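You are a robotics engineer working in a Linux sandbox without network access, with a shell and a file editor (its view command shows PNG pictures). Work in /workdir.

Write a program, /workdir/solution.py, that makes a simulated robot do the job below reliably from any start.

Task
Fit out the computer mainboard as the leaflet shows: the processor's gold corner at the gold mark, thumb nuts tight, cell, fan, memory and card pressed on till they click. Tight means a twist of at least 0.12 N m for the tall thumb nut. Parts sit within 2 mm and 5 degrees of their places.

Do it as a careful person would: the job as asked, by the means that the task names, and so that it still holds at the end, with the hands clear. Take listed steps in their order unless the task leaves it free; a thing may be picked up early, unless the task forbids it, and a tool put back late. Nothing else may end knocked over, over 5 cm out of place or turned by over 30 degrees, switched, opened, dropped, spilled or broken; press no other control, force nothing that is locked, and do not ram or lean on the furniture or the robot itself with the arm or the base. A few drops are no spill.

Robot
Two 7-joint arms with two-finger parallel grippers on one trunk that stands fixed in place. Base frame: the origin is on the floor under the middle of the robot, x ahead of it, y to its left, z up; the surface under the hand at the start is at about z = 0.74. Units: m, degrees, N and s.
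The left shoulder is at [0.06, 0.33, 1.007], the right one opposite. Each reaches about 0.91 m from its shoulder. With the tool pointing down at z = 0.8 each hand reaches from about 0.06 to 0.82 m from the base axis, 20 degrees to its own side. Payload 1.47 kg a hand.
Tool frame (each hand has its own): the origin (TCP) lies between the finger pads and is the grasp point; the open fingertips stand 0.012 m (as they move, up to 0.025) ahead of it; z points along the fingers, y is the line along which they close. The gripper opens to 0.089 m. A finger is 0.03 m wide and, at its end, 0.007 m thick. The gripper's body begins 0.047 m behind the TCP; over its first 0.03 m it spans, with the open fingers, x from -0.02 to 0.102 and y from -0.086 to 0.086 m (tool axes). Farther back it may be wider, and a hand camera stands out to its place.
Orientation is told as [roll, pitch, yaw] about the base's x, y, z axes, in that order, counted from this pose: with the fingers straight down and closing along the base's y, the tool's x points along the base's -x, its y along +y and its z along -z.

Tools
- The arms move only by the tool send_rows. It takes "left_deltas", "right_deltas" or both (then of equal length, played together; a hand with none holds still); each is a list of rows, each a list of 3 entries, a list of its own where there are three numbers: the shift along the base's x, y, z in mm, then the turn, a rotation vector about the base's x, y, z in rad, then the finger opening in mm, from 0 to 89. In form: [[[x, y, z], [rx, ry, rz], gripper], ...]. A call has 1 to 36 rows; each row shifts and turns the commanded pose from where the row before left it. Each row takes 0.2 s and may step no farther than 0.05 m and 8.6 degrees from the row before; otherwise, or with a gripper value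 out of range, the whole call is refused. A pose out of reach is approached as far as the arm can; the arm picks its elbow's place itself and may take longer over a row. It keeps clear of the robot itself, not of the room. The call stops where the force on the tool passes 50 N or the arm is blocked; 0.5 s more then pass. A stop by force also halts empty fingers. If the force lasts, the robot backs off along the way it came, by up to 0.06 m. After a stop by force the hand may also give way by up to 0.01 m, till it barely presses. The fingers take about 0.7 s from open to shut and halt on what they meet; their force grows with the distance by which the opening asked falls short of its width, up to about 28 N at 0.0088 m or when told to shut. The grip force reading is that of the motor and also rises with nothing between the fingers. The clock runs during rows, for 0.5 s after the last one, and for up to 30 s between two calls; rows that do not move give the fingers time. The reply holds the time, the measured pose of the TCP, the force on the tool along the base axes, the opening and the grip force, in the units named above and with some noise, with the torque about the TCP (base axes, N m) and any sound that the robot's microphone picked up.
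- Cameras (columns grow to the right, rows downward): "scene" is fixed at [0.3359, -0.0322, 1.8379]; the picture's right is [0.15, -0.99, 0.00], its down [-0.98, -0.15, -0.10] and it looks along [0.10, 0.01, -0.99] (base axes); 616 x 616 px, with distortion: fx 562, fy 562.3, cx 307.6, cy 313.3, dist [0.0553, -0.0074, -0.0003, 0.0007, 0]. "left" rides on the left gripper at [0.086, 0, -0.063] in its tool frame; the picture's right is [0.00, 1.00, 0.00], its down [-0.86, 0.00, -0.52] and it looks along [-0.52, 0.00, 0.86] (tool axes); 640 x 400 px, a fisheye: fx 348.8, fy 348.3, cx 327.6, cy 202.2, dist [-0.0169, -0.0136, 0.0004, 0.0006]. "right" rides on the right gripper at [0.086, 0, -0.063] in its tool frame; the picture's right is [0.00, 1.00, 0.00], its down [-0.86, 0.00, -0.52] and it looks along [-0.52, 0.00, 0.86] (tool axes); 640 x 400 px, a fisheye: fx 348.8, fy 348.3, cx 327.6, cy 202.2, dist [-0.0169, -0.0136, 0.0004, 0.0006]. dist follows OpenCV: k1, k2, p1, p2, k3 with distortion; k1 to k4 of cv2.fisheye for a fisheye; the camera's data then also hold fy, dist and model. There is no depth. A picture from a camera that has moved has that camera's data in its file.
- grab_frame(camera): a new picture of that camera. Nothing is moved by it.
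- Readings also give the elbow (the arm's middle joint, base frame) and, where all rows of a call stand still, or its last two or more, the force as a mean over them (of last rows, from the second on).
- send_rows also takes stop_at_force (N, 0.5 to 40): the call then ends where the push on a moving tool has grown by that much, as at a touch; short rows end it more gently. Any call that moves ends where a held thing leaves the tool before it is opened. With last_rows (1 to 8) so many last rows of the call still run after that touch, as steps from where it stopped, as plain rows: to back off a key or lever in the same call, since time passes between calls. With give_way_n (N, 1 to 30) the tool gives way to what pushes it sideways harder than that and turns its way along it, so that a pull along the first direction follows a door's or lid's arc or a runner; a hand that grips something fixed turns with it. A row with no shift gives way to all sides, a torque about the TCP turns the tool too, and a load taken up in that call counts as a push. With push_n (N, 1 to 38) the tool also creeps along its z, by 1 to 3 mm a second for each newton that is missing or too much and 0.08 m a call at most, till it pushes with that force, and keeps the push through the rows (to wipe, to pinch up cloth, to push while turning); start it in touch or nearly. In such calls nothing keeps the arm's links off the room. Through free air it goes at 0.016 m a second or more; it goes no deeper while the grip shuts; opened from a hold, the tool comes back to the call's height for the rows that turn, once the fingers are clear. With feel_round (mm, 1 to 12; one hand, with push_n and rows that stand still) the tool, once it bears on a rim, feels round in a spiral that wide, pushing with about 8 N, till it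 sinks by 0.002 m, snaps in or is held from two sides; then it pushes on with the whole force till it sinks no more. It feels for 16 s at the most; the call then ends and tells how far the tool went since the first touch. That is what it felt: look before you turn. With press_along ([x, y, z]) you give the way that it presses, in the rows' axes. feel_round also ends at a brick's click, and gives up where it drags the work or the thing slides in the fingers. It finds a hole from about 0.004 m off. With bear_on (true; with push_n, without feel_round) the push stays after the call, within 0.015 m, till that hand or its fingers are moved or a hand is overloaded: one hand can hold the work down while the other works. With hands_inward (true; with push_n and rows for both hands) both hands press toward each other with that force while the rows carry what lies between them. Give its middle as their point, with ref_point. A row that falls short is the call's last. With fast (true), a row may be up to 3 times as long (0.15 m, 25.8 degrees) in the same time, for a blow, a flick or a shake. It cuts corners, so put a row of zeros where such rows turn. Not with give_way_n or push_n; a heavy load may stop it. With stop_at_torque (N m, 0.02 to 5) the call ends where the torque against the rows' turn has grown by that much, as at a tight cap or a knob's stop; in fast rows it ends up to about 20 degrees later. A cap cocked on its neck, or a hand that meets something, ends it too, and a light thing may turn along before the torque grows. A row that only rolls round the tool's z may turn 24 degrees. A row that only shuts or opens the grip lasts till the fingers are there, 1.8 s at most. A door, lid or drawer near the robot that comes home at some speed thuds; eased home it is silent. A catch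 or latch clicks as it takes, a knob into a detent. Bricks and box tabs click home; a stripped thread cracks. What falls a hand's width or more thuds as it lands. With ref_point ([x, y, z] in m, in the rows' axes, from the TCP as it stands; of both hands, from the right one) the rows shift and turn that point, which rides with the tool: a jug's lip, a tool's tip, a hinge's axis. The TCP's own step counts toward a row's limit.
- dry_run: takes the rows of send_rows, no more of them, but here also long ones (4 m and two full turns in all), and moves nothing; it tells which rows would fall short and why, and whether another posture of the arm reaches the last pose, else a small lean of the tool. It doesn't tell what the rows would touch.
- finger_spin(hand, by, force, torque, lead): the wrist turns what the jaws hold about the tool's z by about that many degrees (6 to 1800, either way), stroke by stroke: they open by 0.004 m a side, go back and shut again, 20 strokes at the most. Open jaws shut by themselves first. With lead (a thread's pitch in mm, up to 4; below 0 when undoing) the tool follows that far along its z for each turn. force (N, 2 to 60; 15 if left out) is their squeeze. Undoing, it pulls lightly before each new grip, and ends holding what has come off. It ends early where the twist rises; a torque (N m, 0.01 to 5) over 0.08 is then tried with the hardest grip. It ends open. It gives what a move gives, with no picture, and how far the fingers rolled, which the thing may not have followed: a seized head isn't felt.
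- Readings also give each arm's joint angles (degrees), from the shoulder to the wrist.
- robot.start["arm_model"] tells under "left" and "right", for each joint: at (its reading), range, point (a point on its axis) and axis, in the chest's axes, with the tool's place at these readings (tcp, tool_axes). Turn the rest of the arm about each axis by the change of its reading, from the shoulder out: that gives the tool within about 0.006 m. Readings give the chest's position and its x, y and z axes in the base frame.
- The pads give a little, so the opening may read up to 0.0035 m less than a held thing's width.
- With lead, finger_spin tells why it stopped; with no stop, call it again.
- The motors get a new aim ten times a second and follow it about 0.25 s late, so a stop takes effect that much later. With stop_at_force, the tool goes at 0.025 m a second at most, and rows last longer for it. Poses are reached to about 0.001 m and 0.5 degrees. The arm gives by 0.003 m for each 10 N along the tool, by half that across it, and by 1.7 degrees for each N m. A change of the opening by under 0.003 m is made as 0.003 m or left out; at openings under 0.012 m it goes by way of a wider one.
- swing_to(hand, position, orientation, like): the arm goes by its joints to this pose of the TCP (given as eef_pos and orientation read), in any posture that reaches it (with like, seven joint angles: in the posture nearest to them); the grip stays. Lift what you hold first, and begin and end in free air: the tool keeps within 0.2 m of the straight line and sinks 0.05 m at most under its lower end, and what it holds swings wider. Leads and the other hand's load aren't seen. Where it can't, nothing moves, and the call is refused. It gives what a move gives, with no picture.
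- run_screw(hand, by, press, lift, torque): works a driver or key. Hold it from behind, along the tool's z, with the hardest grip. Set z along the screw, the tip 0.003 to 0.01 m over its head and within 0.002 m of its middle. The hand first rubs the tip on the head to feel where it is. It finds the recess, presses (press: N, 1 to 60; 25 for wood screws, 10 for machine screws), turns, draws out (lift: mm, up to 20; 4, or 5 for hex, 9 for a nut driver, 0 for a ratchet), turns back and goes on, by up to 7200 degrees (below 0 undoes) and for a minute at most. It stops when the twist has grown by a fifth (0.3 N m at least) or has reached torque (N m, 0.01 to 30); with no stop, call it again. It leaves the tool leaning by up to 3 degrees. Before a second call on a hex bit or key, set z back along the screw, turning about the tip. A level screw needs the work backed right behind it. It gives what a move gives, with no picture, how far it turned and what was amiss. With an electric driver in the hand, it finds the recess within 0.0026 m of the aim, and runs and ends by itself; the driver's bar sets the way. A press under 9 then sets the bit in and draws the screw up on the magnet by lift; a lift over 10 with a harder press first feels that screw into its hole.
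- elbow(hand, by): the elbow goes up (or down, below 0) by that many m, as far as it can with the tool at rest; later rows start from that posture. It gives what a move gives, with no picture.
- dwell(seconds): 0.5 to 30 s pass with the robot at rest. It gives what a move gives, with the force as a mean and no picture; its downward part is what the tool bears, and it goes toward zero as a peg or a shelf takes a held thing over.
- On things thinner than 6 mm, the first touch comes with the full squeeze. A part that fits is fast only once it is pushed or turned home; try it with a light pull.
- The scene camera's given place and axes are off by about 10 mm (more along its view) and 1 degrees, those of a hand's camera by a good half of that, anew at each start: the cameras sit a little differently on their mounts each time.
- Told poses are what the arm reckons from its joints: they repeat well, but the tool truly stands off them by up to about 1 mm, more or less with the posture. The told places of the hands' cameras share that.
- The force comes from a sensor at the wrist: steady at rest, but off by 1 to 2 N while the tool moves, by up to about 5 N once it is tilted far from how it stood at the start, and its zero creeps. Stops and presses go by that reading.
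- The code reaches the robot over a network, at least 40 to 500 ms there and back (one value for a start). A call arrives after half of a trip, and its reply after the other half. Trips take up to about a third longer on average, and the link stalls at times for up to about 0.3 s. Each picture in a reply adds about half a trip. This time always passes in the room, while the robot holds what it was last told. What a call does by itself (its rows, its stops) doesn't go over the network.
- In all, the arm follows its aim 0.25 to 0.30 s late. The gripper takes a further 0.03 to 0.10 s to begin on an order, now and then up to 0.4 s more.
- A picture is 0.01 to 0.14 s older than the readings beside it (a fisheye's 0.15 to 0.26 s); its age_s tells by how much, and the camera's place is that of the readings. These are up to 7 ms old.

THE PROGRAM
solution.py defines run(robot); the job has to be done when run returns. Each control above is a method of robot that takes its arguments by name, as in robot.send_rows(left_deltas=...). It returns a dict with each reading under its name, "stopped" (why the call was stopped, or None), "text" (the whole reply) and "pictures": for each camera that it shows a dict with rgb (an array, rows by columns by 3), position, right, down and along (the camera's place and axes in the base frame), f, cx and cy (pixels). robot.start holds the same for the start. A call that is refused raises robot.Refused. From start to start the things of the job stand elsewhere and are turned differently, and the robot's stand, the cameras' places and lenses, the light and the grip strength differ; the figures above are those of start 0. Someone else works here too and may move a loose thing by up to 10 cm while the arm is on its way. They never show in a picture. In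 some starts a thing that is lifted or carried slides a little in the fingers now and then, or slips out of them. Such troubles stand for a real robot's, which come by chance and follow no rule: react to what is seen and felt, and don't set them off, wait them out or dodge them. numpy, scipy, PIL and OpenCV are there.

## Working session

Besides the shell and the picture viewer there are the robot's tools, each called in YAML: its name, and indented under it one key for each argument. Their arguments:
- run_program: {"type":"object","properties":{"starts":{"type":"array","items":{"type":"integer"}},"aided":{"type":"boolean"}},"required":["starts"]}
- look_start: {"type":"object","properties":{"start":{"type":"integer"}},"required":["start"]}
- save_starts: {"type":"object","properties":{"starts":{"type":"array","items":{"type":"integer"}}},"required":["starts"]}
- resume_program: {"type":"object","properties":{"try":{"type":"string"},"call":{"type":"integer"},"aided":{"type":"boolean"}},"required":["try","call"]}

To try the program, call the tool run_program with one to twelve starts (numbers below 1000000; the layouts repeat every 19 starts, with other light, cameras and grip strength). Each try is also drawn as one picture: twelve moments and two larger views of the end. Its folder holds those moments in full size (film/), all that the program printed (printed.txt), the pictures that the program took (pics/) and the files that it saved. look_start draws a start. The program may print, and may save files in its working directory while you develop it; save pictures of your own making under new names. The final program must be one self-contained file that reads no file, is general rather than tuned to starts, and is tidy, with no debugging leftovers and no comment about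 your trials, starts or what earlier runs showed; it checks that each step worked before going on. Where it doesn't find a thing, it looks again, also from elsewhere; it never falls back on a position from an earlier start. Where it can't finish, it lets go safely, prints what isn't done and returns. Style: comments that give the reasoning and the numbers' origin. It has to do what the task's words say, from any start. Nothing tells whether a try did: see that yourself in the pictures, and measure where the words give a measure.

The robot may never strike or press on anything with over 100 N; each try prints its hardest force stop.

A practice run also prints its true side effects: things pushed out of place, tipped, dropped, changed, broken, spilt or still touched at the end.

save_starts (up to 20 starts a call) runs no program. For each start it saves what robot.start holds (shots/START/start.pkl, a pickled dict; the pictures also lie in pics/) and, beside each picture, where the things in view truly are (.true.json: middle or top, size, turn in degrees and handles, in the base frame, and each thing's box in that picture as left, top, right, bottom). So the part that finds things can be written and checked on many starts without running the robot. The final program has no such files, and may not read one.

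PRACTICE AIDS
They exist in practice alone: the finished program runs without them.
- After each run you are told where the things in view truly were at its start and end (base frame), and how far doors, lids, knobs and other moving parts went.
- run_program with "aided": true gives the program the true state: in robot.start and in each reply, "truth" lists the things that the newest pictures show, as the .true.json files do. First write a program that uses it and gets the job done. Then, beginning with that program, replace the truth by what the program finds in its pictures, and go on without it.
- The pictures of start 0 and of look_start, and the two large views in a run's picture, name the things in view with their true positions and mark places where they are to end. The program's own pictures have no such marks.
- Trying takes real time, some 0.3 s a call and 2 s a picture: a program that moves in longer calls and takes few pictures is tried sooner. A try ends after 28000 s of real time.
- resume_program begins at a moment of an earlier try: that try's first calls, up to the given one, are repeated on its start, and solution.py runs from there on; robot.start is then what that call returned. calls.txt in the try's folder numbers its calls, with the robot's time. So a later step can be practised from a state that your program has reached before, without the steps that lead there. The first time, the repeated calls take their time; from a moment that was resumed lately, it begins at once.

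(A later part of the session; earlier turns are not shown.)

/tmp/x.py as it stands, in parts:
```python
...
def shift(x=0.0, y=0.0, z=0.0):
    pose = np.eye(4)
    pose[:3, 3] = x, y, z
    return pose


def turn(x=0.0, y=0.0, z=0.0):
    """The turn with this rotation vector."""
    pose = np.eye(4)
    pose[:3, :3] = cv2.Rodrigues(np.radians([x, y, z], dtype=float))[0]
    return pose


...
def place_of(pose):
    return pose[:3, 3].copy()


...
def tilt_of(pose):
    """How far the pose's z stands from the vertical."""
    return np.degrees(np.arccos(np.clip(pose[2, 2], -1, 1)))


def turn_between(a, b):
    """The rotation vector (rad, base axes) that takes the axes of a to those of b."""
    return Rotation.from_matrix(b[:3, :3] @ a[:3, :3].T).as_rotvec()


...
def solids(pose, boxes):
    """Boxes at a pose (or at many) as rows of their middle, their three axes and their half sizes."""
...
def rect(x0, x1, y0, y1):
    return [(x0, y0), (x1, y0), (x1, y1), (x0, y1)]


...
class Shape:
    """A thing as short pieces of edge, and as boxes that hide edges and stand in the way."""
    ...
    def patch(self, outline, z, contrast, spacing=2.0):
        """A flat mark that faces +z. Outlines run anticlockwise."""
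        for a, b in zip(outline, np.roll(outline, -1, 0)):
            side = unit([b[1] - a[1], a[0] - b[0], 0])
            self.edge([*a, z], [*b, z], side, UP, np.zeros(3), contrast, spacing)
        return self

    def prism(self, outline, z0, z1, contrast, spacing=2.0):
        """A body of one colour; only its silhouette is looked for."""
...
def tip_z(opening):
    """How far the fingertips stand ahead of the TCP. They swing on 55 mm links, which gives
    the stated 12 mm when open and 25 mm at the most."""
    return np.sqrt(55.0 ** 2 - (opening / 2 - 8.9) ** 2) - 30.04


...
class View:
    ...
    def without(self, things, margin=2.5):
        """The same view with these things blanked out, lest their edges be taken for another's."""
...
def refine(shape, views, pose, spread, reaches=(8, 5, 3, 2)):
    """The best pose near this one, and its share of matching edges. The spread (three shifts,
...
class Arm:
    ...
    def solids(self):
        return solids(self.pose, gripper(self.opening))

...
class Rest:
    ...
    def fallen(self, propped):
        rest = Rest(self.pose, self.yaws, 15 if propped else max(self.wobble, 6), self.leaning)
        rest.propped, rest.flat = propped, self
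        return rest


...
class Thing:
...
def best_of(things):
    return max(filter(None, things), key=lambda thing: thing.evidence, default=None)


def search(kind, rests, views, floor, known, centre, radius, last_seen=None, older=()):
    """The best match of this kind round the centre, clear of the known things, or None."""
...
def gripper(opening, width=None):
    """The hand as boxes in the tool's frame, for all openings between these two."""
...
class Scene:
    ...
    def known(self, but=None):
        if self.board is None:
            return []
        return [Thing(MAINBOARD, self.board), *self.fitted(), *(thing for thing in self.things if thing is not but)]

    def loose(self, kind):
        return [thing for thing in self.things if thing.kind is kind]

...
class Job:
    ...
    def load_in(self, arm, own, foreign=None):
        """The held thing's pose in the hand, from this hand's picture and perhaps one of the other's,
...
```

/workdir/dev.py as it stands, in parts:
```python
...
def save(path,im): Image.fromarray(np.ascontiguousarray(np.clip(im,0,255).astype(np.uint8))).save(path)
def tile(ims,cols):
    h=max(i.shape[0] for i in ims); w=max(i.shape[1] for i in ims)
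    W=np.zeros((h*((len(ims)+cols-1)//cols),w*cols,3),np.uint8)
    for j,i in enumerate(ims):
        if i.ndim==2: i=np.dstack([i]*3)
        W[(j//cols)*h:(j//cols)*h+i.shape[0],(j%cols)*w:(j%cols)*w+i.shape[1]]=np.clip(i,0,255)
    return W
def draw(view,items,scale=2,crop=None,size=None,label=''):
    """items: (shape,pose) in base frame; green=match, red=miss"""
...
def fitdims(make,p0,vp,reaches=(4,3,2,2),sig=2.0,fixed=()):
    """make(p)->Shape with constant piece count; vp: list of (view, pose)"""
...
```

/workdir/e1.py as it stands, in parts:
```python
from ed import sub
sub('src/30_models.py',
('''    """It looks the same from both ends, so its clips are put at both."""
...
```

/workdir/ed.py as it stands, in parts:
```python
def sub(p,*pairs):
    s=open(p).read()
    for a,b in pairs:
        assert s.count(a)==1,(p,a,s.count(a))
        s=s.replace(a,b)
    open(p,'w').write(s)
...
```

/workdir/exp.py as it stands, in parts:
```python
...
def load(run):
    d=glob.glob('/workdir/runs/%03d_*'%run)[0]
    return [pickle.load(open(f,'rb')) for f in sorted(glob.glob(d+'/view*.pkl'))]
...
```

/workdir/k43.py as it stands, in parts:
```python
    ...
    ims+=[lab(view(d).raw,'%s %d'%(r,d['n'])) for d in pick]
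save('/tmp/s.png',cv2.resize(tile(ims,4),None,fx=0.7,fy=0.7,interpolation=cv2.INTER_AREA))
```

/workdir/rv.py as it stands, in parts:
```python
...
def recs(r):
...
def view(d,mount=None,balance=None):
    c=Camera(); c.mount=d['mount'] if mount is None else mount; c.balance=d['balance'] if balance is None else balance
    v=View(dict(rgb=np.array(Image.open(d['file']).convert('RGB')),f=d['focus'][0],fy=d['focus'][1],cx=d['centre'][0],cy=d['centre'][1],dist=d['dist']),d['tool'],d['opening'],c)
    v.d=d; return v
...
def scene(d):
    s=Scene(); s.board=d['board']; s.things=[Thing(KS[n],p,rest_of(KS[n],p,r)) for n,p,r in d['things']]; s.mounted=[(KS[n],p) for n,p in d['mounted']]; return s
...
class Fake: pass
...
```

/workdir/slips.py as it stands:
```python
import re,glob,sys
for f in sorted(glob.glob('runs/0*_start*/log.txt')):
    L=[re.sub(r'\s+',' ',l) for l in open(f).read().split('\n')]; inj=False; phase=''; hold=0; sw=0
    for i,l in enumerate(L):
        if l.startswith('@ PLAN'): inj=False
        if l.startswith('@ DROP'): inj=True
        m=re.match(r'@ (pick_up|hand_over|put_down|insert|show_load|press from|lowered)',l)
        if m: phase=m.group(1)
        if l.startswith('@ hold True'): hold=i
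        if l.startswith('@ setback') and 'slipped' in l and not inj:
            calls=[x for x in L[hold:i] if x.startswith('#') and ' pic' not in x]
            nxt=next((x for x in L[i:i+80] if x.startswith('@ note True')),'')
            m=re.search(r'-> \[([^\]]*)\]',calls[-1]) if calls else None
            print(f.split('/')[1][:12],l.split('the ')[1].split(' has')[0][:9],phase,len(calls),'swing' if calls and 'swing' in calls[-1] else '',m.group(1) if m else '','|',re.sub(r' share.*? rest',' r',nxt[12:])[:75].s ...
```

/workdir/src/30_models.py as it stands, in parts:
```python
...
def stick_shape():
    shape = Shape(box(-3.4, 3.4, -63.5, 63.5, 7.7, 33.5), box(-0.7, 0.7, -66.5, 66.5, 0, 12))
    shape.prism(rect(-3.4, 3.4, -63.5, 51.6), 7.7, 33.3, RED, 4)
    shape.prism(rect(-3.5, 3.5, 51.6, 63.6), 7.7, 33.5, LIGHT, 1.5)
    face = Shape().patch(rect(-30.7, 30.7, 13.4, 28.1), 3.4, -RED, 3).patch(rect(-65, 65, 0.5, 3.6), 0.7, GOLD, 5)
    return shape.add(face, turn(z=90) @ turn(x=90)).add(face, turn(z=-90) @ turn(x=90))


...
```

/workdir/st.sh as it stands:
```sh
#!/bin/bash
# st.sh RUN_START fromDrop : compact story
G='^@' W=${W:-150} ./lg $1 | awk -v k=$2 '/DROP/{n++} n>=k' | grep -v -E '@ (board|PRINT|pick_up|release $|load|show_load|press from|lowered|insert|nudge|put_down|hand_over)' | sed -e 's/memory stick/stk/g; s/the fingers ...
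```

```bash
cd /workdir && ./st.sh 37_2 3 14 60 | cut -c1-140; for s in 0 4; do echo == $s; ./st.sh 37_$s 1 1 80 | grep -E "DROP|SLID|DONE|OTHERW|NOHOLD|not where|NUDGE|STAGE|SLIPPED|slid" | cut -c1-100 | tr '\n' ';' ; done; python3 slips.py 2>&1 | tail -12
```

```text
PLAN card [562.1 -61. 796.7] left CLUTCH(M w41 c0.0) STAGE cost 9.0 to [70. -323.4 -13.6] 3s
the card is not where it was
seek card [562.1 -61. 796.7]
note True card [522.3 -73.5 755.5] yaw -83.8 tilt 87.4 0.45 ev 13 rest 5B TRUE-mid [4.5 1.1 -2.5] tilt 77 yaw -84.0
find_on_board card True 5s
PLAN card [552.5 -62.1 750.5] left g108(M w52 c1.3) STAGE cost 13.3 to [87.9 -295.3 -5.9] 3s
examine card [525.6 -71.7 750.6] yaw -84.1 tilt 76.7 0.83 ev 189 rest 5B TRUE-mid [0.6 -0.1 -3.7] tilt 77 yaw -84.0 moved [3.9 1.1 1.2] 1s
hold False 42.4 of 52.4 
NOHOLD card
seek card [556.4 -60.9 751.7]
note True card [529.4 -73.7 757.] yaw -78.9 tilt 81.5 0.59 ev 32 rest 5B TRUE-mid [2. -0.1 -6.7] tilt 73 yaw -79.0
find_on_board card True 6s
PLAN card [559. -59.9 755.7] right g110(O w52 c0.0) > g0(F w9 c0.0) cost 4.1 to [-22. -78. 0.7] 0s
examine card [531.9 -72.3 749.4] yaw -78.3 tilt 71.8 0.70 ev 150 rest 5B TRUE-mid [-0.4 -1.1 -4.3] tilt 73 yaw -79.0 moved [2.4 1. -2.3] 2s
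the card OTHERWISE
PLAN NUDGE card [531.9 -72.3 749.4] yaw -78.3 tilt 71.8 0.70 ev 150 rest 5B TRUE-mid [-0.4 -1.1 -4.3] tilt 73 yaw -79.0 1s
seek card [561.4 -58.9 753.3]
note True card [529.2 -74. 756.8] yaw -78.9 tilt 82.0 0.63 ev 33 rest 5B TRUE-mid [2.2 0.2 -6.2] tilt 73 yaw -79.0
find_on_board card True 8s
PLAN card [558.8 -60.2 755.2] right g110(O w52 c0.0) > g0(F w9 c0.0) cost 4.0 to [-22. -78. 0.7] 0s
examine card [532.1 -72.2 749.] yaw -78.4 tilt 71.2 0.66 ev 135 rest 5B TRUE-mid [-0.6 -1.1 -4.3] tilt 73 yaw -79.0 moved [2.8 1.3 -1.9] 2s
the card OTHERWISE
PLAN NUDGE card [532.1 -72.2 749.] yaw -78.4 tilt 71.2 0.66 ev 135 rest 5B TRUE-mid [-0.6 -1.1 -4.3] tilt 73 yaw -79.0 1s
seek card [561.6 -58.9 753.3]
find_on_board card False 7s
find card False 0s
note True card [528.8 -70.7 757.3] yaw -78.6 tilt 81.1 0.58 ev 29 rest 5B TRUE-mid [2.6 -3.2 -7.] tilt 73 yaw -79.0
find_on_board card True 20s
PLAN card [558.4 -56.8 756.] right g110(O w52 c0.0) > g0(F w9 c0.0) cost 4.3 to [-22. -78. 0.7] 20s
examine card [531.8 -72.5 749.3] yaw -78.3 tilt 72.9 0.70 ev 149 rest 5B TRUE-mid [-0.3 -1. -3.6] tilt 73 yaw -79.0 moved [3. -2.2 -3.4] 2s
the card OTHERWISE
PLAN NUDGE card [531.8 -72.5 749.3] yaw -78.3 tilt 72.9 0.70 ev 149 rest 5B TRUE-mid [-0.3 -1. -3.6] tilt 73 yaw -79.0 1s
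seek card [561.3 -59. 752.6]
find_on_board card False 19s
find card False 0s
note True card [528.7 -70.6 757.3] yaw -78.6 tilt 81.2 0.58 ev 29 rest 5B TRUE-mid [2.7 -3.3 -6.9] tilt 73 yaw -79.0
find_on_board card True 11s
PLAN card [558.3 -56.7 755.9] right g110(O w52 c0.0) > g0(F w9 c0.0) cost 4.2 to [-22. -78. 0.7] 11s
examine card [531.8 -72.1 749.5] yaw -78.3 tilt 72.0 0.68 ev 139 rest 5B TRUE-mid [-0.4 -1.4 -4.3] tilt 73 yaw -79.0 moved [3.1 -1.9 -2.6] 2
the card OTHERWISE
PLAN NUDGE card [531.8 -72.1 749.5] yaw -78.3 tilt 72.0 0.68 ev 139 rest 5B TRUE-mid [-0.4 -1.4 -4.3] tilt 73 yaw -79.0 1s
GIVEUP card the card could not be fitted
END left: {'processor': 1,'cell': 1,'spacer': 4,'heat sink': 1,'thumb nut': 4,'fan': 1} calls 592 1956 s wall,800 s cpu 285 MB
== 0
DROP card at [42.5 -184.7 44.8];the card SLIPPED;DONE card;== 4
DROP stk at [95.2 -61.1 50.7];the stk SLIPPED;DONE stk;DONE card;034_start1 memory st show_load 25 swing 449.2, -30.5, 865.0 | 448.6 -75.8 746.6] yaw -88.2 tilt 90.0 r 3
034_start1 memory st show_load 20  642.3, -106.2, 823.9 |  704. -107.3 744.6] yaw 83.6 tilt 5.2 r 4B
034_start2 memory st put_down 4 swing 583.5, -9.5, 849.4 | 485.1 34.2 749.1] yaw 146.6 tilt 121.5 r 5B
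034_start5 memory st pick_up 1  656.1, -62.8, 813.6 | 656. -59.8 743.9] yaw -88.3 tilt 3.4 r 1
034_start5 memory st show_load 21  567.1, 170.8, 821.4 | 597.4 164.6 741.3] yaw 88.3 tilt 2.1 r 4B
037_start0 memory st show_load 11 swing 649.0, -49.6, 870.8 | 647.5 -99.6 743.3] yaw 138.5 tilt 90.0 r 8B
037_start0 card pick_up 2  646.8, -274.7, 818.6 |  666.6 -315.8 745.6] yaw -106.3 tilt 90.3 r 2
037_start2 memory st pick_up 2  738.4, -177.3, 838.8 |  736.6 -175.6 743.9] yaw -91.2 tilt 2.9 r 1
037_start2 card pick_up 1  572.6, -47.3, 808.5 | 536.1 -71.3 779.7] yaw -82.2 tilt 45.9 r 5B
037_start5 fan insert 3 swing 552.5, -106.3, 832.1 |  527.4 -168.4 739.8] yaw 44.4 tilt 0.0 r 1
037_start6 memory st pick_up 2  647.2, -80.6, 839.8 | 647.1 -77.6 754.9] yaw 90.7 tilt 110.2 r 3
037_start6 memory st pick_up 2  622.5, 13.9, 857.3 | 621.9 19.1 758. ] yaw -88.9 tilt 41.1 r 12B
```

```bash
cd /workdir && W=170 ./lg 37_2 | awk '/PLAN NUDGE card/{n++} n>=1' | grep -A9 "^@ nudge" | grep -v "^@" | head -32; echo; W=170 ./lg 37_6 | awk '/PLAN NUDGE memory/{n++} n>=3' | grep -A6 "^@ nudge" | grep -v "^@" | grep -E " F=| F |stop|STOP" | head -24
```

```text
#477 R swing -> [329.4,-320.5,981.0] [-0.2,0.0,179.7] F [0.1,0.1,0.6] T [-0.03,0.06,-0.01] o66.7 0.2 
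#478 R 3 [0. 0. 0.] g66.4 -> [329.7,-320.3,980.7] [-0.1,-0.2,179.8] F [0.0,0.0,0.3] T [-0.01,0.04,-0.02] o66.7 0.1 
#479 L swing -> [563.3,-59.8,843.0] [0.3,0.1,45.1] F [0.1,0.3,0.3] T [-0.03,0.03,-0.01] o20.5 0.0 
#480 L 3 [-0.1 -0. 0.] g0.0 -> [563.2,-59.8,843.1] [0.3,0.1,45.1] F [0.1,0.2,0.5] T [-0.01,0.03,-0.01] o0.0 21.2 
#481 L 25 [-0.4 -0.5 -45.1] g0.0 {'F': 4} -> [562.8,-60.2,797.1] [-0.2,0.3,45.1] F [0.2,0.5,0.1] T [-0.05,0.04,-0.01] o0.0 21.2 
#482 L 24 [-22.6 22.5 0.9] g0.0 {'F': 5} -> [540.5,-38.3,797.0] [0.1,-0.4,45.1] F [0.3,0.4,0.4] T [-0.05,0.06,-0.01] o0.0 21.5 
#483 L 8 [0.6 -0.1 43.2] g0.0 -> [541.1,-38.3,840.1] [0.1,-0.4,45.1] F [0.0,0.5,0.2] T [-0.07,0.03,-0.01] o0.0 20.9 
#484 L swing -> [616.5,100.2,900.9] [-0.1,30.8,179.9] F [0.5,-0.1,-0.7] T [0.02,0.04,-0.01] o0.0 20.6 
--
#500 R swing -> [329.8,-320.4,980.5] [0.0,0.1,179.8] F [0.0,0.2,0.1] T [-0.03,0.02,-0.03] o66.7 0.2 
#501 R 3 [0. 0. 0.] g66.4 -> [329.9,-320.4,980.3] [0.0,0.0,180.0] F [0.1,0.1,0.2] T [-0.03,0.05,-0.02] o66.7 0.0 
#502 L swing -> [579.8,-77.9,843.1] [-0.2,-0.1,44.9] F [0.5,0.0,0.2] T [-0.02,0.1,-0.02] o20.0 0.1 
#503 L 3 [-0. -0.1 0.] g40.0 -> [579.9,-77.0,842.5] [-0.2,-0.1,45.0] F [0.4,0.6,-0.1] T [-0.09,0.08,-0.01] o40.0 0.2 
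#504 L 25 [-0.2 0.1 -45.] g40.0 {'F': 4} -> [579.5,-76.6,796.5] [0.0,0.4,45.0] F [0.4,0.6,0.2] T [-0.09,0.08,-0.01] o40.0 0.1 
#505 L 24 [-22.5 22.3 1.] g40.0 {'F': 5} -> [557.4,-54.8,796.2] [0.2,-0.3,45.0] F [0.1,0.3,0.0] T [-0.03,0.04,-0.02] o40.0 0.1 
#506 L 8 [0.4 -0.4 42.6] g40.0 -> [557.6,-55.9,839.6] [0.2,-0.3,45.0] F [0.0,0.3,-0.2] T [-0.04,0.03,-0.01] o40.0 0.1 
#507 L swing -> [616.4,100.7,901.5] [0.1,31.0,-180.0] F [0.3,0.3,-0.9] T [-0.05,0.0,-0.04] o40.0 0.1 
--
#542 R swing -> [329.3,-320.1,980.7] [0.0,0.3,-180.0] F [-0.1,0.4,0.0] T [-0.05,0.02,-0.03] o65.9 0.2 
#543 R 3 [0. 0. 0.] g66.4 -> [329.8,-319.8,980.8] [0.1,0.1,-179.8] F [0.0,0.4,0.2] T [-0.06,0.02,-0.02] o65.9 0.1 
#544 L swing -> [596.5,-94.3,829.5] [0.0,-0.1,44.8] F [0.1,0.3,0.8] T [-0.05,0.04,-0.02] o20.0 0.0 
#545 L 3 [-0.1 -0. 0.] g88.0 -> [596.4,-94.3,829.5] [0.1,-0.1,44.8] F [0.0,0.5,0.2] T [-0.07,0.04,-0.01] o88.0 0.1 
#546 L 25 [-0.1 0.3 -44.7] g88.0 {'F': 4} -> [596.4,-93.8,785.5] [-0.3,0.1,45.3] F [-0.6,0.3,0.1] T [-0.04,-0.06,-0.01] o88.0 0.1 
#547 L 24 [-22.7 22.4 -0.7] g88.0 {'F': 5} -> [573.9,-72.3,786.2] [0.1,-0.1,44.9] F [-0.1,0.2,0.0] T [-0.02,0.01,-0.02] o88.0 0.1 
#548 L 8 [0.3 -1. 46.9] g88.0 -> [574.6,-72.7,832.9] [0.1,-0.1,44.9] F [-0.1,0.3,0.2] T [-0.04,0.01,-0.02] o88.0 0.1 
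#549 L swing -> [617.0,100.6,901.5] [0.2,31.1,-179.8] F [0.4,-0.8,-1.0] T [0.1,-0.01,0.04] o88.0 0.0 
--
#584 R swing -> [330.2,-320.1,980.1] [0.1,0.0,-180.0] F [0.0,0.6,0.6] T [-0.09,0.02,-0.02] o65.9 0.0 
#585 R 3 [0. 0. 0.] g66.4 -> [330.3,-320.0,980.3] [0.0,0.1,180.0] F [-0.1,0.7,0.2] T [-0.1,0.01,-0.02] o65.9 0.0 
#586 L swing -> [579.3,-42.6,842.6] [0.0,0.0,134.9] F [0.0,-0.1,-0.3] T [0.02,0.03,-0.02] o20.5 0.1 
#587 L 3 [-0. -0. 0.] g40.0 -> [579.9,-43.6,842.9] [-0.1,0.0,134.9] F [-0.2,0.1,-0.2] T [0.0,0.0,-0.02] o40.5 0.0 
#588 L 25 [-0.5 0.2 -45.5] g40.0 {'F': 4} -> [579.4,-43.5,796.6] [-0.1,0.0,134.9] F [-0.4,-0.3,0.0] T [0.06,-0.04,-0.02] o40.5 0.1 

#390 L swing -> [704.4,78.0,829.1] [0.1,0.1,-180.0] F [0.4,-0.3,0.3] T [0.05,0.06,-0.01] o88.1 0.0 
#391 L 3 [0. -0. 0.] g88.0 -> [704.4,78.0,829.1] [0.1,0.1,-180.0] F [0.3,-0.3,0.4] T [0.05,0.05,-0.01] o88.1 0.0 
#392 L 25 [-0.2 -0.4 -45.] g88.0 {'F': 4} -> [704.2,77.6,782.8] [0.1,0.1,-180.0] F [0.6,0.1,0.3] T [0.0,0.08,-0.01] o88.1 0.1 
#393 L 24 [-32. -0. 1.3] g88.0 {'F': 5} -> [699.0,78.3,783.0] [0.2,0.3,-179.7] F [1.5,0.1,0.1] T [0.0,0.08,0.02] o88.1 0.1 ['stopped in row 6 (left hand): FORCE'] 
#394 L 8 [0. 0. 45.] g88.0 -> [699.3,77.4,828.7] [0.2,0.3,-179.8] F [0.6,-0.2,0.3] T [0.04,0.1,-0.02] o88.1 0.0 
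#405 L swing -> [622.2,33.2,867.4] [-0.2,-0.3,-180.0] F [0.4,0.2,0.4] T [-0.03,0.07,-0.02] o20.4 0.0 
#406 L 3 [0. 0. 0.] g88.0 -> [622.3,33.2,867.8] [0.2,-0.2,-179.9] F [0.7,-0.2,0.0] T [0.03,0.12,-0.01] o88.3 0.0 
#408 L 5 [0. 45. -25.] g88.0 -> [622.4,79.4,842.5] [0.1,-0.2,-179.9] F [0.3,0.1,0.5] T [-0.01,0.06,-0.01] o88.3 0.1 
#410 L swing -> [621.8,54.4,855.3] [0.1,-0.2,-179.9] F [0.6,0.0,0.3] T [0.0,0.1,-0.02] o88.3 0.0 
#411 L 3 [0. -0. 0.] g40.0 -> [622.1,54.1,855.4] [0.1,-0.2,-179.9] F [0.5,0.0,0.4] T [0.0,0.09,-0.02] o40.0 0.1 
#412 L 25 [-0. -0. -45.] g40.0 {'F': 4} -> [622.0,54.0,809.6] [0.0,0.3,-179.9] F [0.3,-0.1,0.4] T [0.02,0.06,-0.02] o40.0 0.0 
#413 L 24 [-31.9 0.1 0.8] g40.0 {'F': 5} -> [588.5,53.7,809.5] [0.0,0.3,-179.9] F [0.6,0.1,0.5] T [-0.02,0.11,-0.03] o40.0 0.2 
#414 L 8 [-1.6 -0.4 43.2] 1deg g40.0 -> [587.6,53.8,852.9] [0.0,0.3,-179.9] F [0.4,0.0,0.5] T [0.01,0.07,-0.02] o40.0 0.1 
#424 L swing -> [622.6,33.8,866.6] [-0.1,0.0,179.9] F [0.4,-0.1,0.1] T [0.03,0.06,-0.02] o20.0 0.0 
#425 L 3 [0. 0. 0.] g88.0 -> [622.6,33.8,866.7] [-0.1,0.0,179.9] F [0.5,-0.2,0.4] T [0.03,0.07,-0.02] o88.1 0.0 
#427 L 5 [0. 45. -25.] g88.0 -> [622.4,78.8,841.8] [-0.1,0.0,179.9] F [0.5,0.1,0.4] T [0.0,0.08,-0.02] o88.1 0.0 
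#429 L swing -> [622.4,78.6,844.4] [-0.1,0.1,179.9] F [0.3,0.1,0.5] T [-0.01,0.05,-0.01] o88.1 0.1 
#430 L 3 [0. -0. 0.] g88.0 -> [622.4,78.6,844.1] [-0.1,0.0,179.9] F [0.3,0.2,0.5] T [-0.01,0.06,-0.01] o88.1 0.0 
#431 L 25 [-0.1 -0.4 -45.] g88.0 {'F': 4} -> [622.4,78.4,798.3] [-0.1,0.0,179.9] F [0.0,0.3,0.5] T [-0.03,0.01,-0.01] o88.1 0.1 
#432 L 24 [-32.1 -0.2 0.8] g88.0 {'F': 5} -> [588.6,78.6,798.2] [-0.1,0.1,179.9] F [0.5,0.3,0.2] T [-0.04,0.08,-0.01] o88.1 0.0 
#433 L 8 [-1.4 0.9 43.3] g88.0 -> [588.0,79.6,841.4] [-0.1,0.1,179.9] F [0.1,-0.1,0.2] T [0.03,0.02,-0.02] o88.1 0.1 
#443 L swing -> [620.8,33.6,870.1] [-0.3,-0.1,-165.0] F [0.7,0.2,0.2] T [-0.04,0.12,-0.01] o19.6 0.1 
#444 L 3 [0. 0. 0.] g88.0 -> [621.0,33.7,869.6] [-0.1,0.0,-165.0] F [0.3,0.0,0.5] T [0.0,0.06,0.0] o87.6 0.0 
#446 L 5 [-11.6 43.5 -25.] g88.0 -> [608.8,77.1,845.0] [-0.1,0.0,-165.0] F [0.3,0.0,0.1] T [0.01,0.06,0.0] o87.6 0.1 
```

```bash
cd /workdir && python3 -c "
from rv import *
R=recs('37_2')
print([ (d['n'],d['stack'][-1]) for d in R if d['n']>470])
R=recs('37_6')
print([ (d['n'],d['stack'][-1]) for d in R if d['n']>330 and d['n']<480])
"; python3 rv.py 37_2 515 517 540 542
```

```text
[(474, 'examine'), (476, 'examine'), (486, 'look_over_board'), (489, 'look_over_board'), (492, 'look_over_board'), (497, 'examine'), (499, 'examine'), (509, 'look_over_board'), (512, 'look_over_board'), (515, 'look_over_board'), (520, 'seek'), (523, 'seek'), (528, 'look_over_board'), (531, 'look_over_board'), (534, 'look_over_board'), (539, 'examine'), (541, 'examine'), (551, 'look_over_board'), (554, 'look_over_board'), (557, 'look_over_board'), (562, 'seek'), (565, 'seek'), (570, 'look_over_board'), (573, 'look_over_board'), (576, 'look_over_board'), (581, 'examine'), (583, 'examine')]
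[(336, 'hand_over'), (337, 'hand_over'), (345, 'show_load'), (346, 'show_load'), (358, 'look_over_board'), (361, 'look_over_board'), (364, 'look_over_board'), (367, 'examine'), (369, 'examine'), (378, 'look_over_board'), (381, 'look_over_board'), (384, 'look_over_board'), (387, 'examine'), (389, 'examine'), (398, 'look_over_board'), (401, 'look_over_board'), (404, 'look_over_board'), (407, 'examine'), (409, 'examine'), (417, 'look_over_board'), (420, 'look_over_board'), (423, 'look_over_board'), (426, 'examine'), (428, 'examine'), (436, 'look_over_board'), (439, 'look_over_board'), (442, 'look_over_board'), (445, 'examine'), (447, 'examine'), (455, 'look_over_board'), (458, 'look_over_board'), (461, 'look_over_board'), (464, 'examine'), (466, 'examine'), (471, 'look_over_board'), (474, 'look_over_board'), (477, 'look_over_board')]
```

View /workdir/v/rv.png

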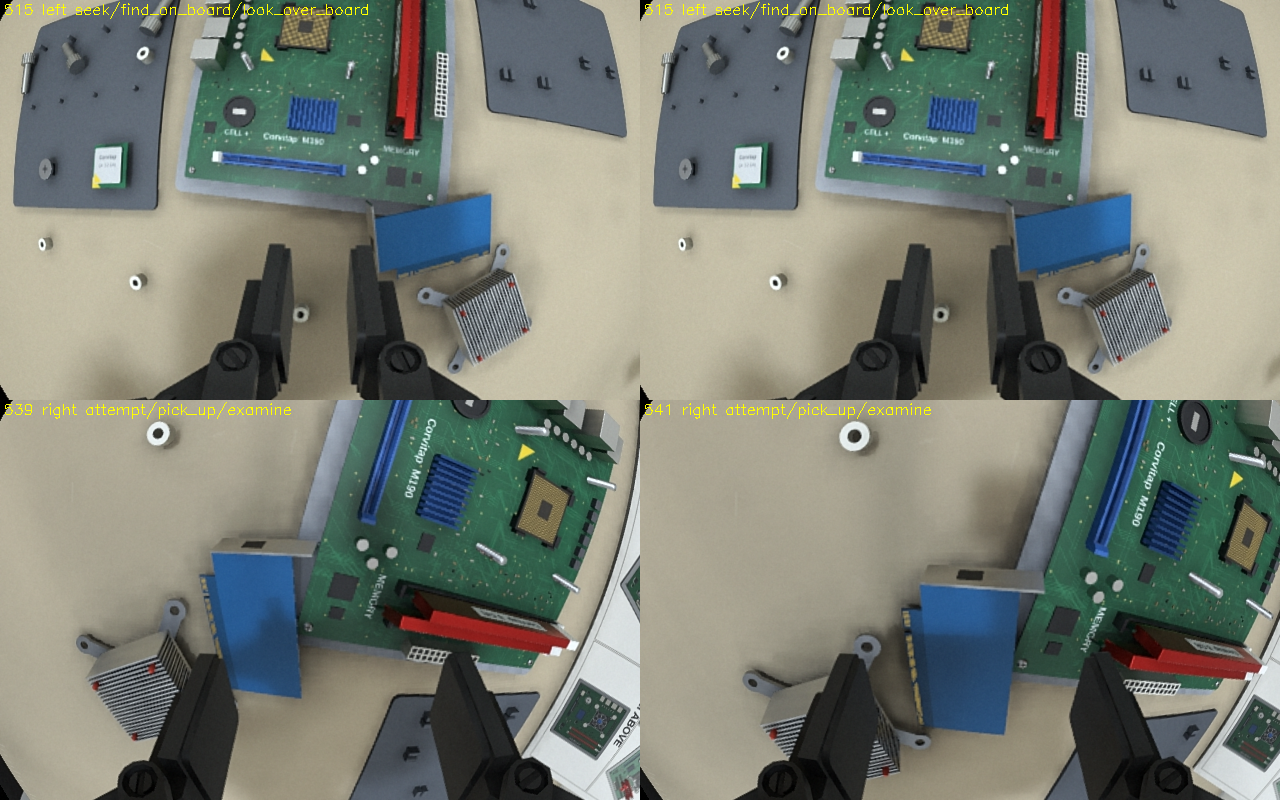

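```bash
cd /workdir && cat > k48.py <<'EOF'
from rv import *
R=recs('37_6'); ims=[]
# the views of examine, with the pose that the next record holds
ex=[i for i,d in enumerate(R) if d['stack'][-1]=='examine']
print([(R[i]['n']) for i in ex])
for n in map(int,sys.argv[1:]):
    i=[k for k in ex if R[k]['n']==n][0]; v=view(R[i]); v2=view(R[i+1]); s=scene(R[i])
    t=min(s.loose(STICK),key=lambda t:norm(t.middle-place_of(v2.tool)))
    best=[]
    for rest in STICK.fallen:
        f=search(STICK,[rest],[v,v2],s.floor,s.known(t),t.foot,CLOSE_BY)
        if f: best.append(f); print(n,STICK.fallen.index(rest),'%.2f %.0f'%(f.share,f.evidence),f.middle,tilt_of(f.pose))
    f=best_of(best)
    if n in (138,): pass
    ims+=[draw(w,[(STICK.shape,f.pose)],crop=10,size=640) for w in (v,v2)]
save('/tmp/s.png',tile(ims,2))
EOF
python3 k48.py | tail -1
```

```text
[95, 97, 112, 114, 146, 148, 176, 178, 181, 183, 202, 204, 207, 209, 234, 236, 314, 316, 367, 369, 387, 389, 407, 409, 426, 428, 445, 447, 464, 466, 482, 484, 524, 526]Traceback (most recent call last):
  File "/workdir/k48.py", line 16, in <module>
    save('/tmp/s.png',tile(ims,2))
                      ~~~~^^^^^^^
  File "/workdir/dev.py", line 11, in tile
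    h=max(i.shape[0] for i in ims); w=max(i.shape[1] for i in ims)
ValueError: max() iterable argument is empty
```

```bash
cd /workdir && python3 k48.py 176 314 | tail -14
```

```text
[95, 97, 112, 114, 146, 148, 176, 178, 181, 183, 202, 204, 207, 209, 234, 236, 314, 316, 367, 369, 387, 389, 407, 409, 426, 428, 445, 447, 464, 466, 482, 484, 524, 526]
176 0 0.62 96 [399.06  20.75 747.24] 1.2082860872481045
176 3 0.64 106 [399.29  20.47 755.88] 179.6260512825682
176 4 0.50 53 [394.47  18.28 755.3 ] 23.127187599572316
176 5 0.48 41 [381.44  18.45 754.74] 23.132184143223608
314 1 0.56 89 [399.74  39.78 743.95] 89.07320260260978
314 2 0.45 42 [384.51  39.79 743.14] 88.72739049858767
```

View /tmp/s.png

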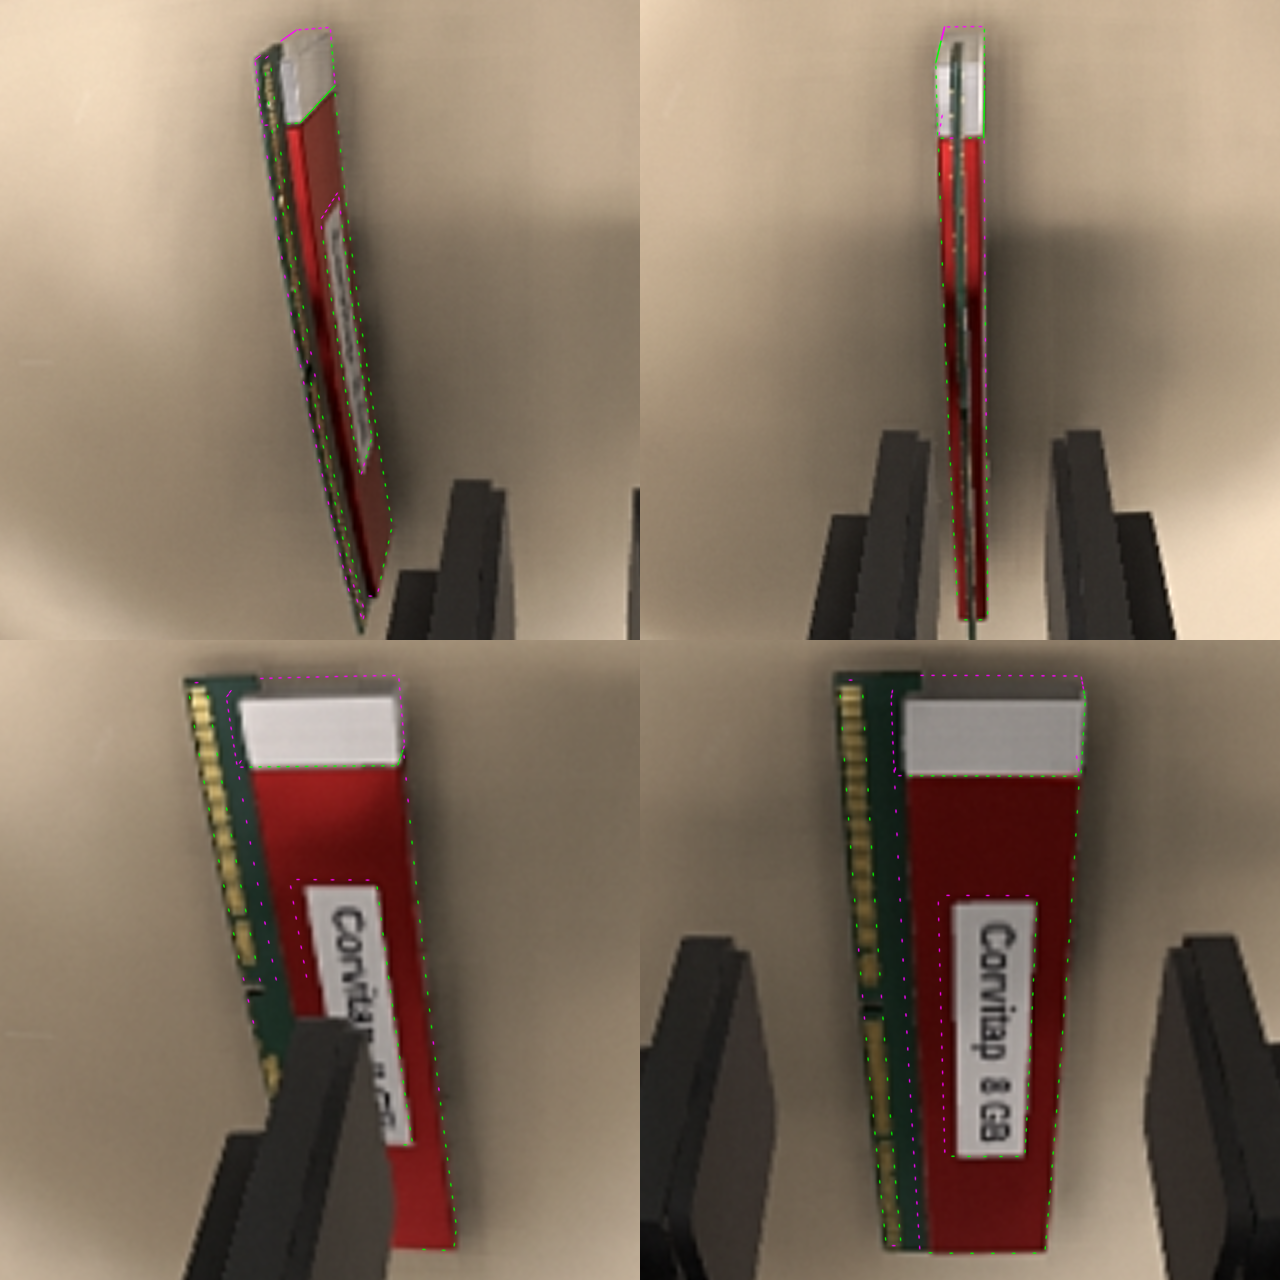

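```bash
cd /workdir && cat > k49.py <<'EOF'
from rv import *
def make(p):
    w,z0,z1,ye,yw0,yw1,ww,zw0,zw1,ly,lz0,lz1,gy,g0,g1,py=p
    shape = Shape(box(-3.4, 3.4, -63.5, 63.5, 9.3, 33.5), box(-0.7, 0.7, -66.5, 66.5, 0, 12))
    shape.prism(rect(-w, w, -ye, yw0), z0, z1, RED, 4)
    shape.prism(rect(-ww, ww, yw0, yw1), zw0, zw1, LIGHT, 1.5)
    face = Shape().patch(rect(-ly, ly, lz0, lz1), w, -RED, 3).patch(rect(-gy, gy, g0, g1), 0.7, GOLD, 5)
    return shape.add(face, turn(z=90) @ turn(x=90)).add(face, turn(z=-90) @ turn(x=90))
p=np.array([3.4,9.3,33.3,63.5,51.6,63.6,3.5,9.3,33.5,30,15.2,28.1,65,0.5,3.6,66.5])
VP=[]
for r in ['34_%d'%s for s in range(12)]+['37_0','37_2','37_6']:
    R=recs(r)
    for i,d in enumerate(R[:-2]):
        if d['stack'][-1:]==['examine'] and R[i+1]['stack']==d['stack'] and R[i-1]['stack']!=d['stack']:
            s=scene(d); T=s.loose(STICK)
            if not T: continue
            t=min(T,key=lambda t:norm(t.middle-place_of(R[i+1]['tool'])))
            if norm((t.middle-place_of(R[i+1]['tool']))[:2])>60: continue
            vs=[view(d).without(s.known(t)[:0]),view(R[i+1])]
            pose,sh=refine(make(p),vs,t.pose,[3,3,2,3,3,3])
            if sh>0.6: VP.append((vs,pose,r,d['n']))
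print(len(VP),sum(abs(tilt_of(v[1])-90)<15 for v in VP))
pickle.dump([(r,n,pose) for _,pose,r,n in VP],open('/tmp/stickviews.pkl','wb'))
for it in range(3):
    S=make(p); out=[refine(S,vs,pose,[2,2,1,2,2,2],(3,2,2)) for vs,pose,_,_ in VP]
    VP=[(vs,o[0],r,n) for (vs,_,r,n),o in zip(VP,out)]
    print('share lying %.2f upright %.2f'%tuple(np.mean([o[1] for o in out if (abs(tilt_of(o[0])-90)<15)==k]) for k in (True,False)))
    p,m,n=fitdims(make,p,[(v,pose) for vs,pose,_,_ in VP for v in vs],fixed=(13,)); print(p,m,n)
EOF
python3 k49.py
```

```text
70 31
share lying 0.81 upright 0.73
[ 3.35  9.38 33.31 63.46 51.74 63.4   3.43  9.24 33.57 30.   15.47 27.93 64.67  0.52  3.46 66.5 ] 0.22467240612607975 20310
share lying 0.84 upright 0.75
[ 3.32  9.4  33.31 63.4  51.8  63.34  3.41  9.25 33.56 29.99 15.49 27.91 64.66  0.52  3.46 66.5 ] 0.20299964942352772 20437
share lying 0.84 upright 0.75
[ 3.3   9.41 33.31 63.36 51.84 63.31  3.4   9.26 33.54 30.   15.5  27.91 64.67  0.52  3.46 66.5 ] 0.19973860730293558 20512
```

```bash
cd /workdir && cat > e52.py <<'EOF'
from ed import sub
sub('src/30_models.py',
('''    shape = Shape(box(-3.4, 3.4, -63.5, 63.5, 7.7, 33.5), box(-0.7, 0.7, -66.5, 66.5, 0, 12))
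    shape.prism(rect(-3.4, 3.4, -63.5, 51.6), 7.7, 33.3, RED, 4)
    shape.prism(rect(-3.5, 3.5, 51.6, 63.6), 7.7, 33.5, LIGHT, 1.5)
    face = Shape().patch(rect(-30.7, 30.7, 13.4, 28.1), 3.4, -RED, 3).patch(rect(-65, 65, 0.5, 3.6), 0.7, GOLD, 5)
''','''    shape = Shape(box(-3.4, 3.4, -63.5, 63.5, 9.3, 33.5), box(-0.7, 0.7, -66.5, 66.5, 0, 12))
    shape.prism(rect(-3.3, 3.3, -63.4, 51.8), 9.4, 33.3, RED, 4).prism(rect(-0.7, 0.7, -66.6, 66.6), 0, 11.5, GREEN, 4)
    shape.prism(rect(-3.4, 3.4, 51.8, 63.4), 9.3, 33.5, LIGHT, 1.5)
    face = Shape().patch(rect(-30, 30, 15.5, 27.9), 3.4, -RED, 3).patch(rect(-64.7, 64.7, 0.5, 3.5), 0.7, GOLD, 5)
'''))
EOF
python3 e52.py; python3 k48.py 176 314 | tail -14; cat > k50.py <<'EOF'
from rv import *
L=pickle.load(open('/tmp/stickviews.pkl','rb')); C={}; out=[]
for r,n,pose in L:
    R=C.setdefault(r,recs(r)); i=[k for k,d in enumerate(R) if d['n']==n][0]
    out.append(refine(STICK.shape,[view(R[i]),view(R[i+1])],pose,[2,2,1,2,2,2],(3,2,2)))
print('share lying %.2f upright %.2f'%tuple(np.mean([o[1] for o in out if (abs(tilt_of(o[0])-90)<15)==k]) for k in (True,False)),np.sort([o[1] for o in out])[:10])
EOF
python3 k50.py
```

```text
[95, 97, 112, 114, 146, 148, 176, 178, 181, 183, 202, 204, 207, 209, 234, 236, 314, 316, 367, 369, 387, 389, 407, 409, 426, 428, 445, 447, 464, 466, 482, 484, 524, 526]
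176 0 0.64 113 [398.72  20.55 746.97] 0.3501776599185943
176 3 0.71 148 [398.76  20.62 756.42] 179.9212531143976
176 4 0.67 128 [398.59  20.7  745.9 ] 0.4140725921328028
176 5 0.68 128 [398.6   20.71 745.88] 0.4309533915128481
314 1 0.71 168 [399.11  39.73 743.56] 89.6308096835079
314 2 0.60 111 [398.35  39.82 743.55] 90.63680698826165
share lying 0.70 upright 0.66 [0.54 0.55 0.58 0.58 0.59 0.59 0.6  0.6  0.61 0.61]
```

View /tmp/s.png

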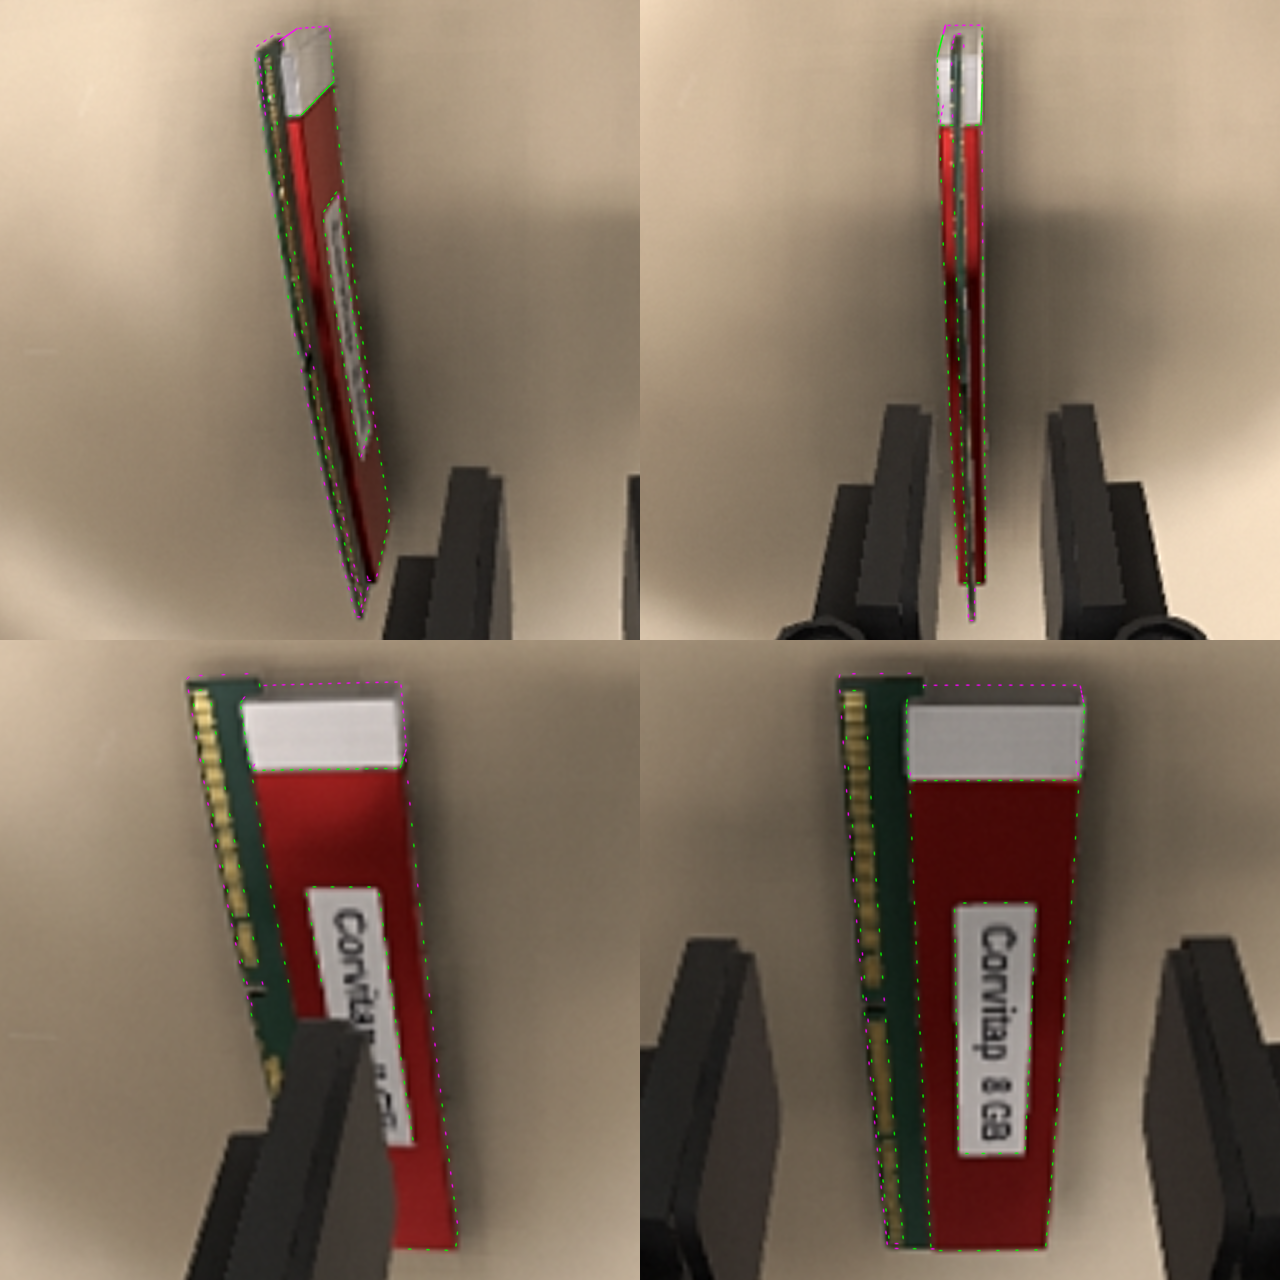

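```bash
cd /workdir && cat > k51.py <<'EOF'
from rv import *
def make(pcb,white):
    shape = Shape(box(-3.4, 3.4, -63.5, 63.5, 9.3, 33.5), box(-0.7, 0.7, -66.5, 66.5, 0, 12))
    shape.prism(rect(-3.3, 3.3, -63.4, 51.8), 9.4, 33.3, RED, 4)
    if pcb is not None: shape.prism(rect(-0.7, 0.7, -66.6, 66.6), 0, 11.5, pcb, 4)
    face = Shape().patch(rect(-30, 30, 15.5, 27.9), 3.4, -RED, 3).patch(rect(-64.7, 64.7, 0.5, 3.5), 0.7, GOLD, 5)
    shape.add(face, turn(z=90) @ turn(x=90)).add(face, turn(z=-90) @ turn(x=90))
    if white==0: shape.prism(rect(-3.4, 3.4, 51.8, 63.4), 9.3, 33.5, LIGHT, 1.5)
    elif white==2: shape.prism(rect(-3.4, 3.4, 51.8, 63.4), 9.3, 33.5, ANY, 1.5)
    else:
        shape.patch(rect(-3.4, 3.4, 51.8, 63.4), 33.5, LIGHT, 1.5)
        shape.add(Shape().patch(rect(51.8,63.4,9.3,33.5),3.4,LIGHT,2),turn(z=90)@turn(x=90))
        shape.add(Shape().patch(rect(-63.4,-51.8,9.3,33.5),3.4,LIGHT,2),turn(z=-90)@turn(x=90))
    return shape
L=pickle.load(open('/tmp/stickviews.pkl','rb')); C={}; V=[]
for r,n,pose in L:
    R=C.setdefault(r,recs(r)); i=[k for k,d in enumerate(R) if d['n']==n][0]
    V.append(([view(R[i]),view(R[i+1])],pose))
H=[]
for r in ['34_%d'%s for s in range(12)]:
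    R=C.setdefault(r,recs(r))
    for i,d in enumerate(R):
        if d['stack'][-1:]==['show_load'] and d['arm'] in d['loads'] and R[i+2]['loads']:
            H.append((view(d),view(R[i+1]),d,R[i+2]['loads'][d['arm']][1]))
for name,pcb in (('none',None),('dark',DARK)):
  for white in (0,1):
    S=make(pcb,white); out=[refine(S,vs,pose,[2,2,1,2,2,2],(3,2,2)) for vs,pose in V]
    print(name,white,'share lying %.2f upright %.2f'%tuple(np.mean([o[1] for o in out if (abs(tilt_of(o[0])-90)<15)==k]) for k in (True,False)),np.sort([o[1] for o in out])[:4],end=' ')
    STICK.shape=S; B=[]
    for own,foreign,d,pose in H:
        a=Fake(); a.load=Thing(STICK,pose); a.grip=GRIPS[STICK][0]; a.pose=d['pose']; a.camera=own.camera; a.solids=solids(a.pose,gripper(6.8))
        p2,_=Job.load_in(None,a,own,foreign); a.load.pose=p2; p1,_=Job.load_in(None,a,own)
        pads=shift(z=tip_z(6.8)-4); f=lambda p,q:(lambda e:[*place_of(e)[[0,2]],np.degrees(turn_between(np.eye(4),e))[1]])(inv(pads)@p@inv(q)@pads)
        B.append(f(p2,pose)+f(p1,p2))
    print('two-cam change',np.mean(B,0)[:3],'own bias',np.mean(B,0)[3:],np.std(B,0)[3:])
EOF
python3 k51.py
```

```text
none 0 share lying 0.84 upright 0.76 [0.62 0.65 0.67 0.68] two-cam change [ 0.22 -0.03  0.11] own bias [-0.02  0.03 -0.02] [0.18 0.04 0.42]
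none 1 share lying 0.88 upright 0.69 [0.54 0.55 0.56 0.56] two-cam change [ 0.25 -0.1   0.17] own bias [-0.06  0.02 -0.19] [0.15 0.03 0.16]
dark 0 share lying 0.74 upright 0.69 [0.57 0.57 0.59 0.6 ] two-cam change [ 0.2  -0.37  0.12] own bias [ 0.04  0.03 -0.1 ] [0.31 0.04 0.4 ]
dark 1 share lying 0.76 upright 0.63 [0.5  0.51 0.52 0.53] two-cam change [ 0.21 -0.28  0.17] own bias [-0.07  0.02 -0.5 ] [0.26 0.03 0.43]
```

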